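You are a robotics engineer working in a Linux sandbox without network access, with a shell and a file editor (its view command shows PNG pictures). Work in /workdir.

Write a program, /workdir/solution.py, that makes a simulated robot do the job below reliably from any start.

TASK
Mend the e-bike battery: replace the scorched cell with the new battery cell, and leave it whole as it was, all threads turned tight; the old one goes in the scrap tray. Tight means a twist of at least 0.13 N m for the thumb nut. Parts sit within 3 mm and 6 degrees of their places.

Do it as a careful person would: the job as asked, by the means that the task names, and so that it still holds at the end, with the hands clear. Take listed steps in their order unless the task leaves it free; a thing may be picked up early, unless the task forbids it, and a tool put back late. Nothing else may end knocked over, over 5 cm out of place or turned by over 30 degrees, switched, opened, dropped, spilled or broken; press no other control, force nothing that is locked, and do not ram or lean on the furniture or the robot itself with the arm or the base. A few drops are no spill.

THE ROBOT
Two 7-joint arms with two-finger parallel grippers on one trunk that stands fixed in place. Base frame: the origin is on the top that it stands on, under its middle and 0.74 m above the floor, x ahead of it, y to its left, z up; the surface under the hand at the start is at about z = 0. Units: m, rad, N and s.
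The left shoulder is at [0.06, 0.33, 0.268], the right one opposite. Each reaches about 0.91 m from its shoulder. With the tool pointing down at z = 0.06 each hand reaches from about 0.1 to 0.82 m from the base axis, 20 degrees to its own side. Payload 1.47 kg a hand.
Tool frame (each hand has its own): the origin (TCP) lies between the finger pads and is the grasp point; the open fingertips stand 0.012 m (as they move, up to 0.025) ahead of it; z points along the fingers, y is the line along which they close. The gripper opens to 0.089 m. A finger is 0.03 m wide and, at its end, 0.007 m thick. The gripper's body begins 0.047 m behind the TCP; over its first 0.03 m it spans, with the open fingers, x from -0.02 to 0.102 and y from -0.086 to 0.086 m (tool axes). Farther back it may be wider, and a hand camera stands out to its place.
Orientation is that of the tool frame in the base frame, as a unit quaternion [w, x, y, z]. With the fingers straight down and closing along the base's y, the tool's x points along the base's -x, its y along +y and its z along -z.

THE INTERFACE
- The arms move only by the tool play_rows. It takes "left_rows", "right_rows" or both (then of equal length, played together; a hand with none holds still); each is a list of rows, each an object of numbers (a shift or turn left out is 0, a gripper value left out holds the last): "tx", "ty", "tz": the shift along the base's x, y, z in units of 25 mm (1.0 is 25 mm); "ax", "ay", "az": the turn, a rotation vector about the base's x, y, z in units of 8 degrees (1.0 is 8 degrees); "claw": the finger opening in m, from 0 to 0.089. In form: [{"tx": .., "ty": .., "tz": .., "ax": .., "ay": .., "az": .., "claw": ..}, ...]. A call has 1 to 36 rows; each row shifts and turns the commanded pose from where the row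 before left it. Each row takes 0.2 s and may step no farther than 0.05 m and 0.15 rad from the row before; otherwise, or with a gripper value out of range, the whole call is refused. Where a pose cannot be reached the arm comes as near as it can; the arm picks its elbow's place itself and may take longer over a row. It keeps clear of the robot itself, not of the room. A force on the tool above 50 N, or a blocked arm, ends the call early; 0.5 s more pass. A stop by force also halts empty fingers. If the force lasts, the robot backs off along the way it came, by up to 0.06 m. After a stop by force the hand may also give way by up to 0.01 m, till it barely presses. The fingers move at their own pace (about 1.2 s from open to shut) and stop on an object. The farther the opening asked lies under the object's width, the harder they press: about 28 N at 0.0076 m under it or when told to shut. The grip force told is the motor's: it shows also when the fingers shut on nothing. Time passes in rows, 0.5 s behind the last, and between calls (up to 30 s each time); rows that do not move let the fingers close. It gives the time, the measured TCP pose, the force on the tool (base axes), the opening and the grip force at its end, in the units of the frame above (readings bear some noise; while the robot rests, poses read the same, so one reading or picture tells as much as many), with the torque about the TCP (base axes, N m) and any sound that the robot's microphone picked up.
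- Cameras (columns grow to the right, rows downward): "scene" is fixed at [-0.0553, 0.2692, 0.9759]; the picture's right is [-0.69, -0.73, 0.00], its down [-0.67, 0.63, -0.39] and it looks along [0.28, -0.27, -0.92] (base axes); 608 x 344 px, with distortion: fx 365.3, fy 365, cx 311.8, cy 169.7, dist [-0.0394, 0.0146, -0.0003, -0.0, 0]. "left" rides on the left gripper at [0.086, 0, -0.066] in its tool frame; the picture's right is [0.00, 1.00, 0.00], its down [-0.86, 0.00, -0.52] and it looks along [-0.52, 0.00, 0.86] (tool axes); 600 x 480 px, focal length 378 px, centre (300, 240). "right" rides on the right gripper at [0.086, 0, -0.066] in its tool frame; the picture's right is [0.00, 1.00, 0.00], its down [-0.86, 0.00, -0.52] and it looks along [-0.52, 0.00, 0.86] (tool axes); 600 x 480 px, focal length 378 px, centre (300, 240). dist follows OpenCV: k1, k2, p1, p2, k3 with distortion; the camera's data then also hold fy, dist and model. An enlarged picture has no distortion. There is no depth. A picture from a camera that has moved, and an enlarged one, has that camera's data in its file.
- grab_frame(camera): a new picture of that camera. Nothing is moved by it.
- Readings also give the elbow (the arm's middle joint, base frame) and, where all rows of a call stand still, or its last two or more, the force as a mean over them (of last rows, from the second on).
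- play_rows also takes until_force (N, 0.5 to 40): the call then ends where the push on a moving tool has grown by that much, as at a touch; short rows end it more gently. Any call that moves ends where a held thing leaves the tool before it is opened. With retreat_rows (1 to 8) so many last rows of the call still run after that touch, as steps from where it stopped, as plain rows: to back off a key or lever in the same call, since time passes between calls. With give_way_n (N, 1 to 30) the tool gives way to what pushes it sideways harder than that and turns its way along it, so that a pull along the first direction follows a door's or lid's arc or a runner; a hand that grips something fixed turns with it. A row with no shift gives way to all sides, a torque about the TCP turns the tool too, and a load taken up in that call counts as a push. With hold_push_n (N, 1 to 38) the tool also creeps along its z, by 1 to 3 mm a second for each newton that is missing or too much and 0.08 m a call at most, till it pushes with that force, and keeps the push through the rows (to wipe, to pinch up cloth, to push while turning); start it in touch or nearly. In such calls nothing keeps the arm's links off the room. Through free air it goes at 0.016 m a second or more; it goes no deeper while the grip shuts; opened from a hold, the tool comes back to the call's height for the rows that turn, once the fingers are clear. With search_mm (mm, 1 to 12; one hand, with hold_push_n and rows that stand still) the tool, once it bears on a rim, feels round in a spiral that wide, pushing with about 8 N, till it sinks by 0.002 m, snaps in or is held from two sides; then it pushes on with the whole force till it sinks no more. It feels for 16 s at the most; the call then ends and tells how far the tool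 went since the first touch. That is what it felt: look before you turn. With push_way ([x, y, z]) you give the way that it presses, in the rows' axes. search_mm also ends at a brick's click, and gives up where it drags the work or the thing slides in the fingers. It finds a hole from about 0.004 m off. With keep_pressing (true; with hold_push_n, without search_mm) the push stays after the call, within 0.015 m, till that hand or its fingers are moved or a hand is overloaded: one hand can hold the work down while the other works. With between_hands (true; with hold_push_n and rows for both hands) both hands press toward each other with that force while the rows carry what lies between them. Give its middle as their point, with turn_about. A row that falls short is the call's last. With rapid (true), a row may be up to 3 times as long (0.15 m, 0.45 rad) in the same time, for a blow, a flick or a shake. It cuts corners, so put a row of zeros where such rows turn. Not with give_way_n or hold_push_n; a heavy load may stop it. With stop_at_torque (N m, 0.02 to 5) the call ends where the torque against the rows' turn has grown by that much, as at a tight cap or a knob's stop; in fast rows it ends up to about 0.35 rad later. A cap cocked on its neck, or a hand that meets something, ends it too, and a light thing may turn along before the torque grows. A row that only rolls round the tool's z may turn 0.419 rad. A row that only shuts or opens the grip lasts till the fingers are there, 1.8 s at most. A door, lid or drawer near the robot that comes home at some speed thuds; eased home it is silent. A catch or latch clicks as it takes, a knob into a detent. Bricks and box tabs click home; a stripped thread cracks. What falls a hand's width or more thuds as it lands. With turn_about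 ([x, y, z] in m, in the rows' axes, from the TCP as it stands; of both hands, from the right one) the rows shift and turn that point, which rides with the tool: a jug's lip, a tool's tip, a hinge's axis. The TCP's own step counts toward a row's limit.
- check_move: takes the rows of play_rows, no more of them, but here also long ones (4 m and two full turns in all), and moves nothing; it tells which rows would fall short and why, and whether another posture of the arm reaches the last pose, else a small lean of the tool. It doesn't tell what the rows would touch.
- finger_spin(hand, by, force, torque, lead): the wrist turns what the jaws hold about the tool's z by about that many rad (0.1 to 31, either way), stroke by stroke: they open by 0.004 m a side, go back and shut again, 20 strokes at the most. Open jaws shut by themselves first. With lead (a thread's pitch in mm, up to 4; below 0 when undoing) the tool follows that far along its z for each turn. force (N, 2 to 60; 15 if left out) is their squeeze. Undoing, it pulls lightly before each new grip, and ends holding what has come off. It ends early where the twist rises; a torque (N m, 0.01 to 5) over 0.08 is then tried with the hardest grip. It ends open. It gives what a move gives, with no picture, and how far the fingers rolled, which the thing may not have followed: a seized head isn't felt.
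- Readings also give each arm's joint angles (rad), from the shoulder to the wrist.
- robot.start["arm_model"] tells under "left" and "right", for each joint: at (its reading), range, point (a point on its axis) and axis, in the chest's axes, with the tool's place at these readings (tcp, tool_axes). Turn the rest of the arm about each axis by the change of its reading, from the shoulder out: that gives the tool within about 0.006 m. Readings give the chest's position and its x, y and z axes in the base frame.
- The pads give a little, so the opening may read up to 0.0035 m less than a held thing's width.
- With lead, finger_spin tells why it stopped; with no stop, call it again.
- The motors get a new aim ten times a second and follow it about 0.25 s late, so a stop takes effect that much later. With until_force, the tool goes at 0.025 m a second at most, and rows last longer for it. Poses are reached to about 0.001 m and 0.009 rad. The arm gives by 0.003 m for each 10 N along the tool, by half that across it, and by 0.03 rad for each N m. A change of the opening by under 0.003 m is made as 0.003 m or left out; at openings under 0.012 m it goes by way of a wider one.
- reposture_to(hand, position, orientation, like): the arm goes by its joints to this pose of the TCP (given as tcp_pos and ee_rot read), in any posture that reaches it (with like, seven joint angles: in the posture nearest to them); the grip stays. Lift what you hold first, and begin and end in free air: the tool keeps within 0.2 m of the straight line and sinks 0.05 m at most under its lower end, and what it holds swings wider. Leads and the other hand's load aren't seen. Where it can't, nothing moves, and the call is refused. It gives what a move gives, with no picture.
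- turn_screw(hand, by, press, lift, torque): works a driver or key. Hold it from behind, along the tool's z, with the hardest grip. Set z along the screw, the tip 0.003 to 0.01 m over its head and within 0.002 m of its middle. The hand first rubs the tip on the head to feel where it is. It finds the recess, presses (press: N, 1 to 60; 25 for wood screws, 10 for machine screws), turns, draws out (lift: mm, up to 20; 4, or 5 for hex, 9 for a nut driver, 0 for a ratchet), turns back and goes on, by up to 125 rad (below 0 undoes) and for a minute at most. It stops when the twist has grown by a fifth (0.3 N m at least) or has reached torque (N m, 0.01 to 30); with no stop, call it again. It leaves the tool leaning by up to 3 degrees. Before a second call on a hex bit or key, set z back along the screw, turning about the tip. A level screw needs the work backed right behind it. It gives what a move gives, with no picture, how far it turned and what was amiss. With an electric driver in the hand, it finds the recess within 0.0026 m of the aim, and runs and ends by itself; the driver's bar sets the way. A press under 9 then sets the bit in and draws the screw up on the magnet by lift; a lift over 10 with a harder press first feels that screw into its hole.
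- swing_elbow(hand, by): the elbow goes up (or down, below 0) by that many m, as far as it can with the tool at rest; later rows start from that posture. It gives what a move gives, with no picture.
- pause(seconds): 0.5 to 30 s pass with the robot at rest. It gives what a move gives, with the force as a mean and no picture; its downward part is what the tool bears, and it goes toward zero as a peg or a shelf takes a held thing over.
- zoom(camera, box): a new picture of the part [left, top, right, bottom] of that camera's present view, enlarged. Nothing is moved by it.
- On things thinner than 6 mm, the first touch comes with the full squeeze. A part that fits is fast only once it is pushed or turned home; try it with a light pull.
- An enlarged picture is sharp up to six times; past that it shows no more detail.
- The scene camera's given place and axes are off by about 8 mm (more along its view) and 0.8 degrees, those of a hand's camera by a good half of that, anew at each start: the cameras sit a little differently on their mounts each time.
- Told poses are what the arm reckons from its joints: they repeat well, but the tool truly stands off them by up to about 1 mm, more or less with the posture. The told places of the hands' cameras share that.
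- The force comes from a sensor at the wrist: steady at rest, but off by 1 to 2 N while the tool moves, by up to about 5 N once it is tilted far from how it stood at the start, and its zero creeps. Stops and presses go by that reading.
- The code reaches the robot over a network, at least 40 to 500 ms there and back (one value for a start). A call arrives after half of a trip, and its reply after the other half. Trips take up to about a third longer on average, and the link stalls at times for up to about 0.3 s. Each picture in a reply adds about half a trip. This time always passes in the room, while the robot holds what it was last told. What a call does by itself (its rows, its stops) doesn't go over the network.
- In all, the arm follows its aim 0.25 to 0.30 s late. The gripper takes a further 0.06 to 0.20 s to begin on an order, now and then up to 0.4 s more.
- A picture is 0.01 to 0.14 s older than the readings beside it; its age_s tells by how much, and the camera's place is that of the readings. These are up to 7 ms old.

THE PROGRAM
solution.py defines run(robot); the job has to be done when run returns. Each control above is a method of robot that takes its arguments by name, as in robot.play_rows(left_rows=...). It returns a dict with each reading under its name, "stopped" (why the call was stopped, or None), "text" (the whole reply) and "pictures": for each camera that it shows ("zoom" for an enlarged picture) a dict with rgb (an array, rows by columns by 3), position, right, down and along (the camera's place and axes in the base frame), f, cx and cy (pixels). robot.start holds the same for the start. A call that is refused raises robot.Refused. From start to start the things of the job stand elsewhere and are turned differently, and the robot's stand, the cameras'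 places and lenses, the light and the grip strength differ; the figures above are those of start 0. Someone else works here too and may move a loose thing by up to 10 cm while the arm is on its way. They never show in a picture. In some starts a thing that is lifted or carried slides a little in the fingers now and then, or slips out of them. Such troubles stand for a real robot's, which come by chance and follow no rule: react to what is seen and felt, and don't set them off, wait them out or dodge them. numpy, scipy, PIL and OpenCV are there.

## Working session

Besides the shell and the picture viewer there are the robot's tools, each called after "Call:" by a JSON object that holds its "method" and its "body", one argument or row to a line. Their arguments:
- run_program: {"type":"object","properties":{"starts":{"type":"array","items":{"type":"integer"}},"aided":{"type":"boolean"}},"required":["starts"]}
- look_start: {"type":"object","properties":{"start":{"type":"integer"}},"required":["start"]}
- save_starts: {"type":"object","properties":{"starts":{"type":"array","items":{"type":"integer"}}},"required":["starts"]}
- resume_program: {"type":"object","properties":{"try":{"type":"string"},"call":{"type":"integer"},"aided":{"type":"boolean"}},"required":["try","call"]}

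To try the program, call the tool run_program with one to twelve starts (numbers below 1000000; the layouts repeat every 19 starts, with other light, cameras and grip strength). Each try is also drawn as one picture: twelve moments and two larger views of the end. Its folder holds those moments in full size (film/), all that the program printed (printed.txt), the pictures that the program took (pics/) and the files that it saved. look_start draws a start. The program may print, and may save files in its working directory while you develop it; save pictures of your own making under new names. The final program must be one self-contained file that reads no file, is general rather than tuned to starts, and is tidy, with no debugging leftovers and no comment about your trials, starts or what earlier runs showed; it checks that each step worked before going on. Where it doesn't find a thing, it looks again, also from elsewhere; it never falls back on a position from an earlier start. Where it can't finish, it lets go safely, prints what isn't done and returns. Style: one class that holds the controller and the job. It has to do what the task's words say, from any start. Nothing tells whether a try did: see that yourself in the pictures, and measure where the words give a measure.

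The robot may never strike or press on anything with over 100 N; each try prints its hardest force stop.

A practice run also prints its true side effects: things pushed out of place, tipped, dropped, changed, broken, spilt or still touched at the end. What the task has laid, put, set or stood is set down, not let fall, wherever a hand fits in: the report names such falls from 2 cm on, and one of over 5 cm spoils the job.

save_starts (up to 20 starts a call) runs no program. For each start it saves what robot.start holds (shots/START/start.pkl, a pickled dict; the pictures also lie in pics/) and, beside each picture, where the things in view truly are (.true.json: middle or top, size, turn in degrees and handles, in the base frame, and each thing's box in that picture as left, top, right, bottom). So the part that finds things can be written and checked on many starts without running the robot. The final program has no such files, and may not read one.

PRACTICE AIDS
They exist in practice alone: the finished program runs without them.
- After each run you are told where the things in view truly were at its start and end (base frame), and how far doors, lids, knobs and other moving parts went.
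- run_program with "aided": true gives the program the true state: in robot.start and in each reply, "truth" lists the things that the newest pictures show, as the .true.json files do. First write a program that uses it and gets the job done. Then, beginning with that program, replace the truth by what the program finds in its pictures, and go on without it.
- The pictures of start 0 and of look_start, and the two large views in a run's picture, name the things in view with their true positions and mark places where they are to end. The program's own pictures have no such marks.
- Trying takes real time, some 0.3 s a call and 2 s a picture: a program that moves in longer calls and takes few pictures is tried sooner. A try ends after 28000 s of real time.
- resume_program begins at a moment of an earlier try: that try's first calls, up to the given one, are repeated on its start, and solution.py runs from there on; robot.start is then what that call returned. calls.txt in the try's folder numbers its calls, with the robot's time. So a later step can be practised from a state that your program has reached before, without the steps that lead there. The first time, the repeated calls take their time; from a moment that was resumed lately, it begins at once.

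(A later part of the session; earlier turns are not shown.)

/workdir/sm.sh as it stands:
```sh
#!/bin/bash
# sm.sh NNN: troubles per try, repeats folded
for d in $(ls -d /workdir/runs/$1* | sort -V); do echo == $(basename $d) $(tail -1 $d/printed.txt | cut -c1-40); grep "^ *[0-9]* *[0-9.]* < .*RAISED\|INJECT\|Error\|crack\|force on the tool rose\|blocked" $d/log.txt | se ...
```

Call:
{"method": "run_program", "body": {
  "starts": [273,262,266,256,285,286,287,288,289,290,291,292],
  "aided": true
}}

```text
start 273: the program ran to its end; ended at 1200 s after 738 calls; force stops 0; side effects: none; picture: runs/053_start273/film.png
truly, at the start (base frame, m): battery cell middle [0.066, 0.16, 0.035], turned 60.0 degrees; battery cover middle [0.175, 0.13, 0.06], turned -90.0 degrees; pack scrap top [0.142, -0.151, 0.004], turned -112.0 degrees; battery leaflet middle [0.405, 0.244, 0.133], turned -73.0 degrees
truly, at the end (base frame, m): battery cell middle [0.175, 0.142, 0.043], turned 90.0 degrees; battery cover middle [0.175, 0.13, 0.061], turned -90.0 degrees; scorched cell middle [0.142, -0.151, 0.039], turned -115.0 degrees; pack scrap top [0.142, -0.151, 0.004], turned -112.0 degrees
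The battery is mended.

start 262: the program ran to its end; ended at 1192 s after 718 calls; force stops 0; side effects: none; picture: runs/053_start262/film.png
truly, at the start (base frame, m): battery cell middle [0.33, 0.149, 0.035], turned 93.0 degrees; battery cover middle [0.225, 0.08, 0.06], turned -90.0 degrees; pack scrap top [0.199, -0.169, 0.004], turned -90.0 degrees; battery leaflet middle [0.495, 0.021, 0.133], turned -78.0 degrees; scrap tray middle [0.199, -0.169, 0.013], turned -90.0 degrees; cell block middle [0.225, 0.41, 0.011], turned -90.0 degrees
truly, at the end (base frame, m): battery cell middle [0.225, 0.092, 0.043], turned 33.0 degrees; battery cover middle [0.225, 0.08, 0.06], turned -90.0 degrees; scorched cell middle [0.199, -0.168, 0.039], turned -131.0 degrees; pack scrap top [0.199, -0.169, 0.004], turned -90.0 degrees; scrap tray middle [0.199, -0.169, 0.013], turned -90.0 degrees
The battery is mended.

start 266: the program ran to its end; ended at 1056 s after 614 calls; force stops 0; side effects: none; picture: runs/053_start266/film.png
truly, at the start (base frame, m): battery cell middle [0.003, 0.233, 0.035], turned -59.0 degrees; battery cover middle [0.225, 0.08, 0.06], turned -90.0 degrees; pack scrap top [0.175, -0.213, 0.004], turned -69.0 degrees; battery leaflet middle [0.472, 0.137, 0.133], turned -101.0 degrees; cell block middle [0.225, 0.41, 0.011], turned -90.0 degrees; scrap tray middle [0.175, -0.213, 0.013], turned -69.0 degrees
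truly, at the end (base frame, m): battery cell middle [0.225, 0.188, 0.043], turned -90.0 degrees; battery cell middle [0.225, 0.164, 0.043], turned -90.0 degrees; battery cell middle [0.225, 0.14, 0.043], turned -90.0 degrees; battery cell middle [0.225, 0.116, 0.043], turned -90.0 degrees; battery cell middle [0.225, 0.092, 0.043], turned -84.0 degrees; battery cell middle [0.225, 0.068, 0.043], turned -89.0 degrees; battery cell middle [0.225, 0.044, 0.043], turned -90.0 degrees; battery cell middle [0.225, 0.02, 0.043], turned -90.0 degrees; battery cell middle [0.225, -0.004, 0.043], turned -90.0 degrees; battery cell middle [0.225, -0.028, 0.043], turned -90.0 degrees; contact rail middle [0.225, 0.081, 0.083], turned -90.0 degrees; thumb nut middle [0.328, -0.006, 0.007], turned -39.0 degrees; thumb nut middle [0.401, -0.171, 0.007], turned 160.0 degrees; battery cover middle [0.431, -0.281, 0.046], turned -150.0 degrees; scorched cell middle [0.176, -0.211, 0.039], turned -142.0 degrees; pack scrap top [0.175, -0.213, 0.004], turned -69.0 degrees
Stopped because there is no way to the second nut. Not done: put the second nut back on; put the first nut back on; put the cover back on

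start 256: the program ran to its end; ended at 485 s after 260 calls; force stops 0; side effects: none; picture: runs/053_start256/film.png
truly, at the start (base frame, m): battery cell middle [0.149, 0.305, 0.035], turned 153.0 degrees; battery cover middle [0.275, 0.13, 0.06], turned -90.0 degrees; pack scrap top [0.143, -0.111, 0.004], turned -57.0 degrees; cell block middle [0.275, 0.46, 0.011], turned -90.0 degrees; battery leaflet middle [0.485, 0.001, 0.133], turned -70.0 degrees
truly, at the end (base frame, m): 
Stopped because the cells cannot be looked at. Not done: find the scorched cell; put the scorched cell in the scrap tray; fit the new cell; put the bar back on; put the second nut back on; put the first nut back on; put the cover back on

start 285: the program ran to its end; ended at 641 s after 830 calls; force stops 0; side effects: none; picture: runs/053_start285/film.png
truly, at the start (base frame, m): battery cell middle [0.003, 0.233, 0.035], turned -59.0 degrees; battery cover middle [0.225, 0.08, 0.06], turned -90.0 degrees; pack scrap top [0.175, -0.213, 0.004], turned -69.0 degrees; battery leaflet middle [0.472, 0.137, 0.133], turned -101.0 degrees; scrap tray middle [0.175, -0.213, 0.013], turned -69.0 degrees; cell block middle [0.225, 0.41, 0.011], turned -90.0 degrees
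truly, at the end (base frame, m): 
Stopped because there is no room for the new cell. Not done: fit the new cell; put the bar back on; put the second nut back on; put the first nut back on; put the cover back on

start 286: the program ran to its end; ended at 1087 s after 660 calls; force stops 0; side effects: none; picture: runs/053_start286/film.png
truly, at the start (base frame, m): battery cell middle [0.413, 0.312, 0.035], turned 170.0 degrees; battery cover middle [0.275, 0.03, 0.06], turned -90.0 degrees; pack scrap top [0.148, -0.179, 0.004], turned -97.0 degrees; battery leaflet middle [0.585, 0.021, 0.133], turned -100.0 degrees; scrap tray middle [0.148, -0.179, 0.013], turned -97.0 degrees; cell block middle [0.275, 0.36, 0.011], turned -90.0 degrees
truly, at the end (base frame, m): 
Stopped because the fingers missed the second nut. Not done: put the second nut back on; put the first nut back on; put the cover back on

start 287: the program ran to its end; ended at 1184 s after 661 calls; force stops 0; side effects: none; picture: runs/053_start287/film.png
truly, at the start (base frame, m): battery cell middle [0.12, -0.036, 0.035], turned -122.0 degrees; battery cover middle [0.275, 0.03, 0.06], turned -90.0 degrees; pack scrap top [0.164, -0.206, 0.004], turned -72.0 degrees; battery leaflet middle [0.512, -0.03, 0.133], turned -79.0 degrees; scrap tray middle [0.164, -0.206, 0.013], turned -72.0 degrees; cell block middle [0.275, 0.36, 0.011], turned -90.0 degrees
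truly, at the end (base frame, m): battery cover middle [0.275, 0.03, 0.06], turned -90.0 degrees; scorched cell middle [0.163, -0.207, 0.039], turned 50.0 degrees; pack scrap top [0.164, -0.206, 0.004], turned -72.0 degrees; battery leaflet middle [0.512, -0.03, 0.133], turned -79.0 degrees; scrap tray middle [0.164, -0.206, 0.013], turned -72.0 degrees
The battery is mended.

start 288: the program ran to its end; ended at 1427 s after 668 calls; force stops 0; side effects: none; picture: runs/053_start288/film.png
truly, at the start (base frame, m): battery cell middle [0.136, 0.144, 0.035], turned -12.0 degrees; battery cover middle [0.275, 0.13, 0.06], turned -90.0 degrees; pack scrap top [0.337, -0.177, 0.004], turned -66.0 degrees; battery leaflet middle [0.462, 0.264, 0.133], turned -89.0 degrees; cell block middle [0.275, 0.46, 0.011], turned -90.0 degrees; scrap tray middle [0.337, -0.177, 0.013], turned -66.0 degrees
truly, at the end (base frame, m): battery cell middle [0.275, 0.142, 0.043], turned -54.0 degrees; battery cover middle [0.275, 0.13, 0.06], turned -90.0 degrees; scorched cell middle [0.337, -0.178, 0.039], turned -151.0 degrees; pack scrap top [0.337, -0.177, 0.004], turned -66.0 degrees; scrap tray middle [0.337, -0.177, 0.013], turned -66.0 degrees
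The battery is mended.

start 289: the program ran to its end; ended at 1636 s after 877 calls; force stops 0; side effects: none; picture: runs/053_start289/film.png
truly, at the start (base frame, m): battery cell middle [0.4, 0.373, 0.035], turned 24.0 degrees; battery cover middle [0.225, 0.18, 0.06], turned -90.0 degrees; pack scrap top [0.341, -0.077, 0.004], turned -94.0 degrees; battery leaflet middle [0.507, 0.091, 0.133], turned -92.0 degrees; scrap tray middle [0.341, -0.077, 0.013], turned -94.0 degrees; cell block middle [0.225, 0.51, 0.011], turned -90.0 degrees
truly, at the end (base frame, m): battery cell middle [0.225, 0.193, 0.043], turned 57.0 degrees; battery cover middle [0.225, 0.18, 0.06], turned -90.0 degrees; scorched cell middle [0.34, -0.077, 0.039], turned -108.0 degrees; pack scrap top [0.341, -0.077, 0.004], turned -94.0 degrees
The battery is mended.

start 290: the program ran to its end; ended at 1354 s after 634 calls; force stops 0; side effects: none; picture: runs/053_start290/film.png
truly, at the start (base frame, m): battery cell middle [0.366, 0.053, 0.035], turned 165.0 degrees; battery cover middle [0.275, 0.18, 0.06], turned -90.0 degrees; pack scrap top [0.294, -0.145, 0.004], turned -90.0 degrees; battery leaflet middle [0.556, 0.299, 0.133], turned -71.0 degrees; cell block middle [0.275, 0.51, 0.011], turned -90.0 degrees; scrap tray middle [0.294, -0.145, 0.013], turned -90.0 degrees
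truly, at the end (base frame, m): battery cover middle [0.275, 0.18, 0.06], turned -90.0 degrees; scorched cell middle [0.294, -0.145, 0.039], turned -142.0 degrees; pack scrap top [0.294, -0.145, 0.004], turned -90.0 degrees; scrap tray middle [0.294, -0.145, 0.013], turned -90.0 degrees
The battery is mended.

start 291: the program ran to its end; ended at 1291 s after 640 calls; force stops 0; side effects: none; picture: runs/053_start291/film.png
truly, at the start (base frame, m): battery cover middle [0.225, 0.18, 0.06], turned -90.0 degrees; pack scrap top [0.165, -0.137, 0.004], turned -108.0 degrees; battery leaflet middle [0.509, 0.139, 0.133], turned -107.0 degrees; cell block middle [0.225, 0.51, 0.011], turned -90.0 degrees
truly, at the end (base frame, m): battery cell middle [0.224, 0.191, 0.043], turned 147.0 degrees; battery cell middle [0.225, 0.12, 0.043], turned -90.0 degrees; battery cell middle [0.225, 0.096, 0.043], turned -90.0 degrees; battery cell middle [0.225, 0.072, 0.043], turned -90.0 degrees; contact rail middle [0.225, 0.181, 0.083], turned -90.0 degrees; thumb nut middle [0.225, 0.317, 0.094], turned 132.0 degrees; thumb nut middle [0.225, 0.043, 0.094], turned 118.0 degrees; battery cover middle [0.225, 0.18, 0.06], turned -90.0 degrees; scorched cell middle [0.166, -0.139, 0.039], turned -119.0 degrees; pack scrap top [0.165, -0.137, 0.004], turned -108.0 degrees
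The battery is mended.

start 292: the program ran to its end; ended at 1526 s after 969 calls; force stops 0; side effects: none; picture: runs/053_start292/film.png
truly, at the start (base frame, m): battery cell middle [0.066, 0.16, 0.035], turned 60.0 degrees; battery cover middle [0.175, 0.13, 0.06], turned -90.0 degrees; pack scrap top [0.142, -0.151, 0.004], turned -112.0 degrees; battery leaflet middle [0.405, 0.244, 0.133], turned -73.0 degrees; scrap tray middle [0.142, -0.151, 0.013], turned -112.0 degrees
truly, at the end (base frame, m): battery cell middle [0.175, 0.142, 0.043], turned 90.0 degrees; battery cover middle [0.175, 0.13, 0.06], turned -90.0 degrees; scorched cell middle [0.141, -0.152, 0.039], turned -115.0 degrees; pack scrap top [0.142, -0.151, 0.004], turned -112.0 degrees
The battery is mended.
```

```bash
cd /workdir; ls runs | tail -15; ./sm.sh 053 | head -150
```

```text
051_start283
051_start284
052_start273
053_start256
053_start262
053_start266
053_start273
053_start285
053_start286
053_start287
053_start288
053_start289
053_start290
053_start291
053_start292
== 053_start256 Stopped because the cells cannot be look
129 the second nut slipped; 240 the cells cannot be looked at x3
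== 053_start262 The battery is mended.
91 the first nut slipped; 261 the second nut slipped; 387 the right arm fell short; 615 the first nut slipped; 688 the cover has slid in the fingers
== 053_start266 Stopped because there is no way to the s
217 the new cell slipped x2; 374 the second nut slipped; 424 the fingers missed the second nut; 455 the second nut does not go into its seat; 510 the fingers missed the second nut; 580 the second nut slipped; 591 there is no way to the second nut x3
== 053_start273 The battery is mended.
361 the second nut slipped
== 053_start285 Stopped because there is no room for the
208 the new cell slipped; 352 there is no room for the new cell x7
== 053_start286 Stopped because the fingers missed the s
335 the second nut does not stay in sight; 380 the fingers missed the second nut; 425 the right hand was stopped on its way x2; 515 the fingers missed the second nut; 560 the right hand was stopped on its way x2; 653 the fingers missed the second nut; 655 the right hand was stopped on its way
== 053_start287 The battery is mended.
== 053_start288 The battery is mended.
258 the second nut slipped; 508 the first nut slipped
== 053_start289 The battery is mended.
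214 the new cell slipped; 259 the new cell does not lie as it did; 277 the new cell slipped; 482 the second nut slipped; 575 the first nut slipped; 637 the first nut does not stay in sight
== 053_start290 The battery is mended.
== 053_start291 The battery is mended.
== 053_start292 The battery is mended.
381 the second nut slipped x2; 461 the second nut does not go into its seat; 888 the first nut cannot be brought to its place
```

```bash
cd /workdir; wc -l src/*; cat src/a_head.py src/b_motion.py
```

```text
  167 src/a_head.py
  213 src/b_motion.py
  248 src/c_vision.py
  403 src/d_plan.py
  349 src/e_handle.py
  155 src/f_job.py
   13 src/y_flip.py
  128 src/z_dev.py
 1676 total
"""Mend the e-bike battery: swap its scorched cell for the new one and close it up again.

A pose is an array [x, y, z, yaw, tilt] in metres and degrees. For a thing it gives its middle; tilt 0
is upright. For a hand it gives the TCP; tilt 0 is fingers down, with the camera looking toward yaw,
and a tilt above 0 swings the fingers to the camera's side.
"""
import contextlib
import functools
import itertools

import cv2
import numpy as np
from scipy import ndimage
from scipy.optimize import least_squares
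from scipy.spatial.transform import Rotation

# The things: size, colour, grip point over the middle, TCP behind the grip point, finger opening, and how far
# a grip may lean and lie aside of the middle.
ASIDES = (0, 0.005, 0.009, 0.012)
CELL = dict(size=(0.021, 0.021, 0.07), rise=0.023, behind=0.012, opening=0.042, lean=45, asides=ASIDES,
            round=True)
NUT = dict(size=(0.02, 0.02, 0.012), colour='brass', rise=0.0, behind=0.0215, opening=0.04, lean=30, asides=ASIDES,
           round=True)
STUD = dict(size=(0.01, 0.01, 0.098), round=True)
THINGS = {
    'cover': dict(size=(0.313, 0.056, 0.092), colour='grey', rise=0.024, behind=0.0, opening=0.089, lean=15,
                  asides=(0, 0.04, 0.08), round=False),
    'bar': dict(size=(0.293, 0.024, 0.0085), colour='orange', rise=0.0, behind=0.0232, opening=0.045, lean=15,
                asides=(0, 0.04, 0.08, 0.12), round=False),
    'first nut': NUT, 'second nut': NUT,
    'new cell': dict(CELL, colour='green'), 'old cell': dict(CELL, colour='brown'),
    'tray': dict(size=(0.11, 0.085, 0.026), colour='red', round=False),
    'base': dict(size=(0.35, 0.056, 0.024), round=False),
    'row': dict(size=(0.24, 0.022, 0.078), round=False),
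    'first stud': STUD, 'second stud': STUD,
}
# The battery: where its parts sit (along its axis, height of their middle) and its small measures.
SEATS = {'cover': (0.0, 0.06), 'bar': (0.0, 0.0823), 'first nut': (0.137, 0.093), 'second nut': (-0.137, 0.093)}
FIXTURES = {'base': (0.0, 0.012), 'row': (0.0, 0.039), 'first stud': (0.137, 0.049), 'second stud': (-0.137, 0.049)}
CELL_SITES, CELL_HEIGHT, RED_END = (np.arange(10) - 4.5) * 0.024, 0.043, 0.014
PLATES, PLATE_SIZE = (np.arange(5) - 2) * 0.048, (0.036, 0.0105, 0.0)
THREAD_PITCH, THREAD_LENGTH, TRAY_FLOOR, TIPPED = 0.0008, 0.0045, 0.004, 47
# The hand camera in the tool frame, and the points of an open finger that bound it in the picture.
LENS_PLACE = {'left': (0.0864, 0.0, -0.0669), 'right': (0.0864, 0.0, -0.0663)}
LENS_AXES = np.array([[0.0, -0.85605, -0.5169], [1.0, 0.0, 0.0], [0.0, -0.5169, 0.85605]])
PAD_EDGE, FINGER_END = np.array([-0.0189, 0.0444, 0.007]), np.array([0.0146, 0.051, 0.012])
# The map of the table, the height above which the hands move freely, and where they look from.
MAP_CORNER, MAP_STEP, MAP_SHAPE = np.array([-0.2, -0.75]), 0.005, (200, 320)
TRAVEL_HEIGHT, CLUTTER_TOP, SAFE_HEIGHT, WALL = 0.14, 0.29, 0.36, 1.0
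NODE, YAWS = 4, np.arange(-495, 136, 15)
WRIST, SHOULDER, POST, TURN, WIDE, GIVE = 0.27, 0.268, 0.04, 7.0, 0.089, 0.0005
PLAIN_POSTURE, RESTING_POSTURE = (0, -0.5, 0, 2.1, 0, 1.5, 0), (1.75, -0.1, -2.1, 0.9, 0, 2.25, 0)
LOOKOUTS = {
    'left': ((0.38, 0.33, 0), (0.27, 0.1, 0), (0.42, 0.2, 25), (0.41, 0.35, 50), (0.27, 0.45, 10)),
    'right': ((0.38, -0.3, 0), (0.41, -0.36, 50), (0.42, -0.15, 45), (0.4, 0.05, 25), (0.3, 0.17, 25),
              (0.22, 0.02, 0), (0.27, -0.12, 0)),
}
MORE_LOOKOUTS = {
    'left': ((0.15, 0.06, 0), (0.35, 0.05, 50), (0.3, 0.44, 50), (0.33, 0.22, 0), (0.42, 0.42, 0)),
    'right': ((0.1, -0.07, 45), (0.17, 0.08, 45), (0.32, 0.08, 50), (0.42, -0.2, 0), (0.4, -0.42, 15)),
}
# Grips on a lying cell: those that can stand it up, others across it, and those by its ends. Each kind gives the
# hand's turns from the cell's yaw with its tilts, the grip points in the cell's frame, and the finger opening.
LYING_GRIPS = (
    (((180, 45), (180, 60), (0, -35)), ((0, 0, 0.02),), 0.032),
    ([(turn, tilt) for tilt in (0, 15, -15, 30, 45) for turn in (0, 180)], [(0, 0, z) for z in (0.02, 0, -0.02)], 0.032),
    ([(turn, tilt) for tilt in (0, 15, -15, 30, 45) for turn in (90, -90)], [(0, y, 0) for y in (0, 0.013, -0.013)], WIDE),
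)


def pose(place, yaw=0.0, tilt=0.0):
    return np.array([*place[:3], yaw, tilt], float)


def shifted(start, by=(0, 0, 0), yaw=0.0):
    return start + pose(by, yaw)


def raised(start, by):
    return shifted(start, (0, 0, by))


def axes(of):
    """A thing's axes, as columns."""
    yaw, tilt = np.radians(of[3:5])
    return cv2.Rodrigues(np.array([0, 0, yaw]))[0] @ cv2.Rodrigues(np.array([0, tilt, 0]))[0]


def tool_axes(of):
    return axes(of) * [-1, 1, -1]


def backed(tool, by):
    """A tool pose drawn back along its fingers."""
    return shifted(tool, -by * tool_axes(tool)[:, 2])


def withdrawn(tool, by):
    """A tool pose drawn back from a thing that it has let go; a hand that leans far back goes straight up."""
    return raised(tool, by) if tool[4] > 40 else backed(tool, by)


def placed(points, at):
    return points @ axes(at).T + at[:3]


def wrap(degrees, span=360):
    return (degrees + span / 2) % span - span / 2


def bearing(vector):
    return np.degrees(np.arctan2(vector[1], vector[0]))


def apart(one, other):
    return np.linalg.norm(one[:2] - other[:2])


def ramp(value, zero, one):
    return np.clip((value - zero) / (one - zero), 0, 1)


def map_cells(points):
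    cells = ((points - MAP_CORNER) / MAP_STEP).round().astype(int).clip(0, np.subtract(MAP_SHAPE, 1))
    return cells[..., 0], cells[..., 1]


def node_at(tool):
    return (np.abs(YAWS - tool[3]).argmin(), *np.array(map_cells(tool[:2] + NODE * MAP_STEP / 2)) // NODE)


def box(spans, spacing=1.0):
    """Points that fill a box given by its three (from, to) spans; by default only its corners."""
    ticks = [np.linspace(low, high, int(np.ceil(abs(high - low) / spacing)) + 1) for low, high in spans]
    return np.array(list(itertools.product(*ticks)))


def block(size, spacing=1.0):
    return box([(-side / 2, side / 2) for side in size], spacing)


def filled(boxes):
    return np.concatenate([box(spans, 0.012) for spans in boxes])


def fingertip(width):
    """How far the fingertips stand ahead of the TCP at an opening."""
    return 0.025 - 0.013 * (max(width - 0.02, 0) / 0.069) ** 2


def finger_depth(width, tilt):
    """How far the lowest corner of a finger lies under the TCP."""
    return fingertip(width) * np.cos(np.radians(tilt)) + 0.015 * np.sin(np.radians(abs(tilt)))


def hand_boxes(width):
    """The boxes in the tool frame that hold the fingers at this opening, and those of the rest of the hand."""
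    tip, half = fingertip(width), width / 2
    links = ((0.009, tip - 0.02, tip), (0.016, tip - 0.045, tip - 0.02), (0.028, tip - 0.065, tip - 0.045),
             (0.047, -0.1, tip - 0.065))
    fingers = [((-0.017, 0.017), (side * half, side * (half + thick)), (back, front))
               for side in (-1, 1) for thick, back, front in links]
    body = [((-0.028, 0.028), (-0.054, 0.054), (-0.13, -0.047)), ((0.028, 0.105), (-0.02, 0.02), (-0.1, -0.047)),
            ((-0.057, -0.028), (-0.02, 0.02), (-0.13, -0.085)), ((-0.045, 0.045), (-0.045, 0.045), (-0.25, -0.13))]
    return fingers, body


class BatteryMender:
    """Controller and job. One hand works at a time; a step that goes wrong raises RuntimeError."""

    def __init__(self, robot):
        self.robot = robot
        self.reading = robot.start
        self.posts = {hand: np.array(robot.start['arm_model'][hand]['point'][0][:2]) for hand in LENS_PLACE}
        self.hand = self.aim = self.aim_axes = self.held = None
        self.lens_error = {hand: np.zeros(6) for hand in LENS_PLACE}
        self.table_tone = {}
        self.grid = MAP_CORNER + MAP_STEP * np.moveaxis(np.indices(MAP_SHAPE), 0, -1)
        self.heights = np.full(MAP_SHAPE, CLUTTER_TOP, np.float32)
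        self.places, self.seats, self.strokes = {}, {}, {}
        self.lost, self.fallen, self.spent = [], set(), []
        self.battery = self.site = None

    # ---- Moving the working hand ----

    def call(self, control, **arguments):
        try:
            reply = getattr(self.robot, control)(**arguments)
        except self.robot.Refused as refusal:
            raise RuntimeError(f'{control} was refused: {refusal}') from None
        if 'left_tcp_pos' in reply:
            self.reading = reply
        return reply

    def sensed(self, what):
        return np.array(self.reading[f'{self.hand}_{what}'])

    def radial_yaw(self, tool):
        """The yaw at which the wrist stands in the middle of its range."""
        return bearing(backed(tool, WRIST)[:2] - self.posts[self.hand]) - 180

    def unwound(self, tool):
        middle = self.radial_yaw(tool)
        return pose(tool, middle + wrap(tool[3] - middle), tool[4])

    def as_pose(self, place, matrix):
        yaw = bearing(matrix[:, 1]) - 90
        fingers = matrix[:, 2] @ tool_axes(pose(place, yaw))
        tool = pose(place, yaw, np.degrees(np.arctan2(fingers[0], fingers[2])))
        if self.aim is None:
            return self.unwound(tool)
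        return pose(place, self.aim[3] + wrap(yaw - self.aim[3]), tool[4])

    def follow(self, view=None):
        """Take the measured pose, from the readings or more finely from a view, as the commanded one."""
        if view:
            place, matrix = view['tcp'], view['tool']
        else:
            place, matrix = self.sensed('tcp_pos'), Rotation.from_quat(np.roll(self.sensed('ee_rot'), -1)).as_matrix()
        self.aim, self.aim_axes = self.as_pose(place, matrix), matrix

    @staticmethod
    def between(start, goal, step, turn):
        span = goal - start
        count = int(np.ceil(max(1, np.linalg.norm(span[:3]) / step - 0.1, np.linalg.norm(span[3:]) / turn - 0.02)))
        return [start + span * (k + 1) / count for k in range(count)]

    def rows(self, path, step, turn):
        """Rows through the poses of a path; a plain number in it is a finger opening, None a short rest."""
        rows, here, here_axes = [], self.aim, self.aim_axes
        for goal in path:
            if not isinstance(goal, np.ndarray):
                rows.append({} if goal is None else {'claw': goal})
                continue
            for there in self.between(here, goal, step, turn):
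                there_axes = tool_axes(there)
                spin = np.degrees(Rotation.from_matrix(there_axes @ here_axes.T).as_rotvec())
                values = np.r_[(there - here)[:3] / 0.025, spin / 8].round(5).tolist()
                rows.append(dict(zip(('tx', 'ty', 'tz', 'ax', 'ay', 'az'), values)))
                here, here_axes = there, there_axes
        return rows

    def pace(self):
        return 0.025 if self.held else 0.04

    def move(self, *path, step=None, turn=TURN, slack=0.012, **guard):
        """Follow a path and check the outcome. Tells whether it ran to its end, which a guard may prevent."""
        rows = self.rows(path, step or self.pace(), turn)
        for goal in path:
            if isinstance(goal, np.ndarray):
                self.aim, self.aim_axes = goal, tool_axes(goal)
        for first in range(0, len(rows), 36):
            reply = self.call('play_rows', **{self.hand + '_rows': rows[first:first + 36]}, **guard)
            stopped, cut_short = reply['stopped'], 'out of reach' in reply['text']
            if stopped or cut_short:
                break
        if not stopped and self.lag() > 0.004:
            self.call('pause', seconds=0.5)
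        short = self.lag() > slack
        if stopped or cut_short or self.lag() > 0.004 and np.linalg.norm(self.sensed('force')) < 7:
            self.follow()
        self.check_load()
        if stopped and not guard:
            raise RuntimeError(f'the {self.hand} hand was stopped on its way')
        if short and not stopped:
            raise RuntimeError(f'the {self.hand} arm fell short')
        return not stopped

    def lag(self):
        return np.linalg.norm(self.sensed('tcp_pos') - self.aim[:3])

    def touch_down(self, goal, force=3.0):
        """Sink toward a pose till the hand feels a touch. Tells how far above the pose it came to rest."""
        self.move(raised(goal, -0.018), step=0.004, until_force=force)
        return self.aim[2] - goal[2]

    def feel_for_hole(self):
        """Feel round till the held part sinks into its seat, then stop leaning on it."""
        self.move(*[None] * 3, slack=1, hold_push_n=8, search_mm=5, push_way=[0, 0, -1])
        self.follow()
        relaxed, self.aim = self.aim, shifted(self.aim, -GIVE * self.sensed('force') * (not self.reading['stopped']))
        self.move(relaxed)

    def check_load(self):
        if self.held and self.sensed('grip_width') < 0.6 * self.held['width']:
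            name, self.places[self.held['name']] = self.held['name'], self.load_pose()
            self.held = None
            self.lost.append(name)
            self.fallen.add(name)
            raise RuntimeError(f'the {name} slipped out of the fingers')

    def load_pose(self):
        middle, twist = self.aim[:3] + tool_axes(self.aim) @ self.held['offset'], self.held['twist']
        return pose(middle, self.aim[3] + twist, -90 if twist else self.aim[4] - self.held['tilt'])

    def tool_for(self, place):
        """The tool pose that brings the held thing to a place."""
        tool = pose(place, place[3] - self.held['twist'], place[4] + self.held['tilt'])
        return shifted(tool, -tool_axes(tool) @ self.held['offset'])

    def solved(self, joints, tool):
        """The joint angles that bring the hand to a pose near by with the least change, as the arm does it."""
        model = self.robot.start['arm_model'][self.hand]
        for _ in range(2):
            turn, shift, links = np.eye(3), np.array([0, 0, SHOULDER]), []
            for point, axis, angle in zip(model['point'], model['axis'], joints - model['at']):
                point, axis = turn @ point + shift, turn @ axis
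                step = cv2.Rodrigues(axis * angle)[0]
                turn, shift = step @ turn, step @ (shift - point) + point
                links.append((point, axis))
            points, spindles = np.moveaxis(np.array(links), 1, 0)
            place, spin = turn @ model['tcp'] + shift, tool_axes(tool) @ model['tool_axes'] @ turn.T
            jacobian = np.hstack([np.cross(spindles, place - points), spindles]).T
            joints = joints + np.linalg.pinv(jacobian, 0.01) @ np.r_[tool[:3] - place, cv2.Rodrigues(spin)[0].ravel()]
        return joints

    def reposture(self, tool, joints):
        """Go to a pose in the posture nearest to some joint angles. Tells whether the arm found a way."""
        try:
            self.call('reposture_to', hand=self.hand, position=tool[:3].tolist(), like=list(map(float, joints)),
                      orientation=np.roll(Rotation.from_matrix(tool_axes(tool)).as_quat(), 1).tolist())
        except RuntimeError:
            return False
        self.aim, self.aim_axes = tool, tool_axes(tool)
        return True

    def take_posture(self, tool, joints):
        self.must(any(self.reposture(raised(tool, up), joints) for up in (0, 0.02, 0.04)),
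                  f'the {self.hand} arm finds no way into its posture')

    def ease_elbow(self, path):
        """Swing the elbow beforehand if it would drift far to one side along a path. Tells whether it was swung."""
        tools = [tool for leg in zip([self.aim, *path], path) for tool in self.between(*leg, 0.05, 20)]

        def sway(joints):
            return max(abs(later[2]) for later in itertools.accumulate(tools, self.solved, initial=joints))

        joints, best = self.sensed('joint angles'), []
        least = sway(joints) - 0.3
        for side in (-1, 1) if least > 0.6 else ():
            steps = [joints]
            while len(steps) < 7:
                steps.append(self.solved(steps[-1] + 0.6 * side * np.eye(7)[2], self.aim))
                worst = sway(steps[-1]) + 0.04 * len(steps)
                if worst < least:
                    best, least = steps[1:], worst
        for joints in best:
            if not self.reposture(self.aim, joints):
                break
        self.check_load()
        return bool(best)

    def stand_ready(self):
        """Lift the hand clear and bring the arm into its plain posture, elbow up."""
        ready = pose((*(self.posts[self.hand] + [0.32, 0]), SAFE_HEIGHT), -180)
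        if self.aim[2] < CLUTTER_TOP:
            self.approach([[ready]])
        if self.aim[2] < SAFE_HEIGHT - 0.01:
            self.move(raised(self.aim, SAFE_HEIGHT - self.aim[2]), slack=0.1)
        self.take_posture(raised(ready, 0.02), PLAIN_POSTURE)

    def get_set(self, opening):
        """Before taking a thing: undo any swing of the elbow or flip of the wrist, and open the fingers."""
        _, _, elbow, _, forearm, wrist, _ = self.sensed('joint angles')
        if abs(elbow) > 1.0 or abs(forearm) > 1.8 or wrist < 0.1:
            self.stand_ready()
        self.move(opening)

    def work_with(self, hand):
        """Change hands. The left arm rests high, with the bulge of its shoulder turned away from the battery."""
        if hand == self.hand:
            return
        if self.hand:
            self.stand_ready()
        if self.hand == 'left':
            self.take_posture(pose((*(self.posts['left'] + [0.348, 0.127]), 0.56), -160), RESTING_POSTURE)
        self.hand, self.aim = hand, None
        self.follow()
        self.stand_ready()
```

```bash
cd /workdir; cat src/c_vision.py
```

```text
    # ---- Seeing ----

    def snapshot(self, hand, picture):
        """A picture with the tool's pose, and with its colours told relative to those of the blue table."""
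        told = Rotation.from_matrix(np.stack([picture[key] for key in ('right', 'down', 'along')], 1)).as_matrix()
        tool = told @ LENS_AXES.T
        light = np.log(cv2.GaussianBlur(picture['rgb'].astype(np.float32), (0, 0), 0.9) + 4)
        tone = np.dstack([light[..., 0] - light[..., 1], light[..., 2] - light[..., 1], light.mean(axis=2)])
        some = tone[::4, ::4].reshape(-1, 3)
        some = some[some[:, 2] > 3.5]
        if hand not in self.table_tone:
            blueness = some[:, 1] - some[:, 0]
            self.table_tone[hand] = np.median(some[blueness > np.percentile(blueness, 95) - 0.1], axis=0)
        for _ in range(3):
            alike = np.linalg.norm(some[:, :2] - self.table_tone[hand][:2], axis=1) < 0.08
            if alike.mean() > 0.03:
                self.table_tone[hand] = np.median(some[alike], axis=0)
        return dict(hand=hand, rgb=picture['rgb'], tone=tone - self.table_tone[hand], tool=tool,
                    tcp=picture['position'] - tool @ LENS_PLACE[hand], width=self.reading[hand + '_grip_width'],
                    f=picture['f'], centre=np.array([picture['cx'], picture['cy']]) - 0.5)

    def lens(self, hand, error=None):
        """The camera's true place and axes in the tool frame."""
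        error = self.lens_error[hand] if error is None else error
        return LENS_PLACE[hand] + LENS_AXES @ error[:3], LENS_AXES @ Rotation.from_rotvec(error[3:]).as_matrix()

    def calibrate(self, views):
        """Find how a camera sits on its mount from where the open fingertips show in its pictures."""
        hand, top = views[0]['hand'], 260
        grey = np.percentile([view['rgb'][top:].max(axis=2) for view in views], 70, axis=0).astype(np.float32)
        dark = cv2.resize(grey, None, fx=4, fy=4) < 0.62 * np.median(grey[:40])
        labels = ndimage.label(ndimage.binary_opening(dark, iterations=6))[0]
        marks = []
        for side, column in ((-1, 80), (1, 520)):
            rows, columns = np.nonzero(labels == labels[4 * 170, 4 * column])
            end = np.sort(rows)[30]
            inner = side * np.sort(side * columns[rows < end + 400])[30]
            marks.append(np.array([inner + 0.5, end + 0.5]) / 4 + [-0.5, top - 0.5])

        def misfit(error):
            origin, lens_axes = self.lens(hand, error)
            view = dict(views[0], origin=origin, axes=lens_axes)
            shown = [np.diag(self.project(view, np.array([PAD_EDGE, FINGER_END]) * [1, side, 1])) for side in (-1, 1)]
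            return np.r_[np.ravel(np.subtract(shown, marks)) / 0.5, error[:3] / 0.003, error[3:] / 0.005]

        error = least_squares(misfit, np.zeros(6), x_scale=0.001).x
        if np.linalg.norm(error[:3]) < 0.02:
            self.lens_error[hand] = error

    def develop(self, view):
        """Give a snapshot the camera's true pose and the mask of what the fingers leave free, and map it."""
        origin, lens_axes = self.lens(view['hand'])
        view.update(origin=view['tcp'] + view['tool'] @ origin, axes=view['tool'] @ lens_axes, masks={})
        free = np.ones(view['rgb'].shape[:2], np.uint8)
        for spans in hand_boxes(view['width'] - 0.001)[0]:
            pixels = self.project(view, box(spans) @ view['tool'].T + view['tcp'])
            cv2.fillConvexPoly(free, cv2.convexHull(pixels.clip(-5000, 5000).astype(np.int32)), 0)
        view['free'] = free.astype(np.float32)
        self.carve(view)
        return view

    def grab(self):
        return self.snapshot(self.hand, self.call('grab_frame', camera=self.hand)['pictures'][self.hand])

    def look(self):
        """Take a picture with the hand in free air, which also tells finely where the hand stands."""
        view = self.develop(self.grab())
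        self.follow(view)
        return view

    @staticmethod
    def project(view, points):
        local = (points - view['origin']) @ view['axes']
        return local[..., :2] / np.maximum(local[..., 2:], 1e-4) * view['f'] + view['centre']

    @staticmethod
    def sample(image, pixels):
        return ndimage.map_coordinates(image, [pixels[..., 1], pixels[..., 0]], order=1)

    def mask(self, view, colour):
        """How surely each pixel has a colour, from 0 to 1. A plus joins colours."""
        if '+' in colour:
            return np.minimum(1, sum(self.mask(view, part) for part in colour.split('+')))
        if colour not in view['masks']:
            red, blue, light = np.moveaxis(view['tone'], -1, 0)
            off_table = ramp(np.hypot(red, blue), 0.09, 0.16)
            hue, depth = np.degrees(np.arctan2(blue + 0.17, red - 0.22)), np.hypot(blue + 0.17, red - 0.22)

            def tinted(middle, spread, least):
                return ramp(np.abs(wrap(hue - middle)), spread + 4, spread - 4) * ramp(depth, least - 0.1, least + 0.1)

            view['masks'][colour] = (view['free'] * {
                'table': lambda: (1 - off_table) * ramp(light, -1.5, -1.3),
                'grey': lambda: off_table * ramp(depth, 0.2, 0.14) * ramp(blue, -0.23, -0.2) * ramp(light, -1.7, -1.5),
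                'green': lambda: tinted(-165, 35, 0.4),
                'red': lambda: tinted(0, 25, 0.33),
                'orange': lambda: tinted(-46, 18, 0.4),
                'brass': lambda: np.maximum(tinted(-78, 24, 0.2), off_table * ramp(light, 0.45, 0.65)),
                'wood': lambda: tinted(-48, 20, 0.3) * ramp(light, -1.4, -1.2),
                'brown': lambda: tinted(-45, 35, 0.17) * ramp(light, 0.0, -0.2),
            }[colour]()).astype(np.float32)
        return view['masks'][colour]

    def carve(self, view):
        """Lower the height map to the rays along which the view sees bare table, or the flat wooden block."""
        for colour, level, holes in (('table', 0, 1), ('wood', 0.03, 25)):
            bare = cv2.morphologyEx((self.mask(view, colour) > 0.5).astype(np.uint8), cv2.MORPH_OPEN, np.ones((3, 3)))
            _, labels, patches, _ = cv2.connectedComponentsWithStats(bare)
            bare = (bare * (patches[labels, cv2.CC_STAT_AREA] > 2500)).astype(np.float32)
            bare = cv2.erode(cv2.dilate(bare, np.ones((holes, holes))), np.ones((holes + 6, holes + 6)))
            for z in np.arange(level, CLUTTER_TOP, 0.01):
                higher = (self.heights > z + 0.005) & (self.heights < WALL)
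                pixels = self.project(view, np.c_[self.grid[higher], np.full(higher.sum(), z)])
                self.heights[higher] = np.where(self.sample(bare, pixels) > 0.9, z, self.heights[higher])

    def candidates(self, name, views, near, radius):
        """Places within a radius, at the height and tilt of near, where the views show a thing's colours."""
        thing, step = THINGS[name], 0.004
        points = block(np.maximum(np.subtract(thing['size'], 0.008), 0), step)
        colours = np.where(('cell' in name) & (points[:, 2] > thing['size'][2] / 2 - RED_END), 'red', thing['colour'])
        points = placed(points, pose((0, 0, near[2]), 0, near[4]))
        layers = np.linspace(points[:, 2].min(), points[:, 2].max(), 1 + 2 * (np.ptp(points[:, 2]) > 0.03))
        layer = np.abs(points[:, 2:] - layers).argmin(axis=1)
        rim = int(np.abs(points[:, :2]).max() / step) + 8
        count = int(radius / step) + rim
        grid = near[:2] + step * (np.moveaxis(np.indices((2 * count + 1,) * 2), 0, -1) - count)
        parts = []
        for index, colour in sorted(set(zip(layer, colours))):
            inside = points[(layer == index) & (colours == colour)]
            level = np.dstack([grid, np.full(grid.shape[:2], inside[:, 2].mean())])
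            hits, misses = (sum(self.sample(self.mask(view, shade), self.project(view, level)) for view in views)
                            for shade in (colour, 'table'))
            parts.append((inside, ((hits - 2 * misses) / (hits + 2 * misses + 0.3)).astype(np.float32)))
        yaws = [0] if thing['round'] and not near[4] else range(0, 360 if near[4] else 180, 4)
        scores = np.zeros((len(yaws), *grid.shape[:2]))
        for score, yaw in zip(scores, yaws):
            for inside, evidence in parts:
                body = np.zeros((2 * rim + 1,) * 2, np.float32)
                body[tuple((placed(inside, pose((0, 0, 0), yaw))[:, :2] / step + rim).round().astype(int).T)] = 1
                ring = cv2.dilate(body, np.ones((11, 11))) - cv2.dilate(body, np.ones((5, 5)))
                score += (cv2.filter2D(evidence, -1, body / body.sum())
                          - cv2.filter2D(np.maximum(evidence, 0), -1, 0.7 * ring / ring.sum())) / len(parts)
        best = np.where(np.linalg.norm(grid - near[:2], axis=2) <= radius, scores.max(axis=0), -1)
        for _ in range(5):
            peak = np.unravel_index(best.argmax(), best.shape)
            if best[peak] < 0.12:
                return
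            yaw = yaws[scores[:, peak[0], peak[1]].argmax()]
            yield pose((*grid[peak], near[2]), near[3] + wrap(yaw - near[3], 360 if near[4] else 180), near[4])
            best[np.linalg.norm(grid - grid[peak], axis=2) < max(0.03, thing['size'][0] / 3)] = -1

    @staticmethod
    def outlines(name):
        """The convex pieces that show a thing's pose: their corners, and 1 if its colour is inside, else -1."""
        size = THINGS[name]['size']
        if THINGS[name]['round']:
            turns = np.linspace(0, 2 * np.pi, 20, endpoint=False)
            ends = (0.6, 1) if 'nut' in name else (-1, 1)
            return [(np.array([[np.cos(a), np.sin(a), end] for a in turns for end in ends]) * size / 2, 1)]
        plates = [(block(PLATE_SIZE) + [x, 0, size[2] / 2], -1) for x in PLATES if name == 'bar']
        return [(block(size), 1)] + plates

    def edges(self, view, name, at, reach):
        """Points of a thing's outline in view, with the normals there and where along them the edge is seen."""
        on_red = 'cell' in name and self.in_tray(at)
        colour = THINGS[name]['colour'] + '+red' * ('cell' in name and not on_red)
        half = np.divide(THINGS[name]['size'], 2)
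        nearest = placed(np.clip((view['origin'] - at[:3]) @ axes(at), -half, half), at)
        towards = Rotation.align_vectors([nearest - view['origin']], [[0, 0, 1]])[0].as_matrix()
        found = []
        for corners, sign in self.outlines(name):
            flat = self.project(dict(view, axes=towards), placed(corners, at)).astype(np.float32)
            loop = corners[cv2.convexHull(flat, clockwise=False, returnPoints=False)[:, 0]]
            for start, end in zip(loop, np.roll(loop, -1, axis=0)):
                count = int(np.linalg.norm(end - start) / 0.002) + 1
                found += [(start + (end - start) * (k + 0.5) / count, (end - start) * sign) for k in range(count)]
        points, runs = np.moveaxis(np.array(found), 1, 0)
        pixels = self.project(view, placed(points, at))
        tangents = self.project(view, placed(points + 1e-3 * runs, at)) - pixels
        normals = tangents[:, ::-1] * [1, -1] / (np.linalg.norm(tangents, axis=1)[:, None] + 1e-12)
        probes = pixels[:, None] + normals[:, None] * np.arange(-reach, reach + 1)[:, None]
        shown = (self.sample(view['free'], probes).min(axis=1) > 0.99) & (points[:, 2] < (half[2] - RED_END if on_red else 1))
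        profile = self.sample(self.mask(view, colour), probes[shown])
        sharp = (profile[:, :2].max(axis=1) > 0.7) & (profile[:, -2:].min(axis=1) < 0.3)
        offsets = np.where(sharp, profile.sum(axis=1) - reach - 0.5, np.nan)
        return points[shown], normals[shown], pixels[shown] + normals[shown] * offsets[:, None]

    def fit(self, name, views, at, in_hand=False, aloft=False, with_ends=False):
        """Fit a thing's outline to the views. Gives its pose and the share of the outline that they bear out."""
        x, y, z, yaw, tilt = np.diag([1, 1, 1, 300, 300])
        ways = [pose(axes(at)[:, 0])] if in_hand else [x, y] + [yaw] * bool(at[4] or not THINGS[name]['round'])
        if in_hand or aloft:
            ways += [z, tilt]
        for reach in (12, 8, 5, 4):
            edges = [self.edges(view, name, at, reach) for view in views]

            def misfit(change):
                return np.concatenate([
                    ((self.project(view, placed(points, at + change @ ways)) - seen) * normals).sum(axis=1)
                    for view, (points, normals, seen) in zip(views, edges)])

            change = least_squares(lambda change: np.r_[np.nan_to_num(misfit(change)), change / 0.01],
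                                   np.zeros(len(ways)), loss='soft_l1', x_scale=0.001).x
            borne = np.abs(misfit(change)) < 2.5
            at = at + change @ ways
        shares = [borne.sum() / max(len(borne), 12)]
        if with_ends:
            ends = np.abs(np.concatenate([points[:, 0] for points, _, _ in edges])) > THINGS[name]['size'][0] / 2 - 1e-4
            shares.append(1.5 * borne[ends].sum() / max(ends.sum(), 6))
        return at, min(shares)

    def likeliest(self, name, views, places):
        """Of some poses of a thing, the one whose outline the views bear out best."""
        def support(place):
            seen = np.concatenate([self.edges(view, name, place, 9)[2][:, 0] for view in views])
            return np.isfinite(seen).sum() - 5 * np.isnan(seen).sum()

        return max(places, key=support)

    def sag(self, view, at):
        """How far the top of the held cover lies under a pose, going by how wide it looks row by row."""
        _, width, height = THINGS['cover']['size']
        grey, depths = ndimage.median_filter(self.mask(view, 'grey')[:220], (1, 9)) > 0.5, []
        for row in range(0, 220, 5):
            left, right = 300 - np.argmin(grey[row, 300::-1]), 300 + np.argmin(grey[row, 300:])
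            if left < 280 and right > 320:
                ray = view['axes'] @ np.r_[[(left + right) / 2, row] - view['centre'], view['f']]
                depths.append(at[2] + height / 2 - view['origin'][2] - ray[2] * width / (right - left))
        return np.median(depths) if len(depths) > 10 else 0.0

    def bore_drop(self, view, at):
        """How far the held nut lies under a pose, going by where its dark bore shows. None if it does not lie flat."""
        drops = np.arange(-0.011, 0.013, 0.00025)
        light = self.sample(view['tone'][..., 2], self.project(view, at[:3] + np.outer(NUT['size'][2] / 2 - drops, [0, 0, 1])))
        contrast = np.convolve(light, np.repeat([1, 0, -1.5, 0, 1], [12, 6, 17, 6, 12]) / 24, 'valid')
        return drops[26 + contrast.argmax()] if contrast.max() > 0.9 else None

    def sunk(self, view, at):
        """How far along its axis a cell lies under a pose, going by where its red end begins. None if unseen."""
        spine, heights = axes(at)[:, 2], np.arange(-0.012, 0.05, 0.0005)
        side = np.cross(spine, np.cross(view['origin'] - at[:3], spine))
        if np.linalg.norm(side) < 0.4 * np.linalg.norm(view['origin'] - at[:3]):
            return None
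        line = at[:3] + side / np.linalg.norm(side) * CELL['size'][0] / 2 + heights[:, None] * spine
        red = self.sample(self.mask(view, 'red'), self.project(view, line)) > 0.5
        starts = [k for k in range(8, len(red) - 12) if red[k:k + 12].all() and not red[k - 8:k].any()]
        return CELL['size'][2] / 2 - RED_END - heights[starts[0]] if starts else None
```

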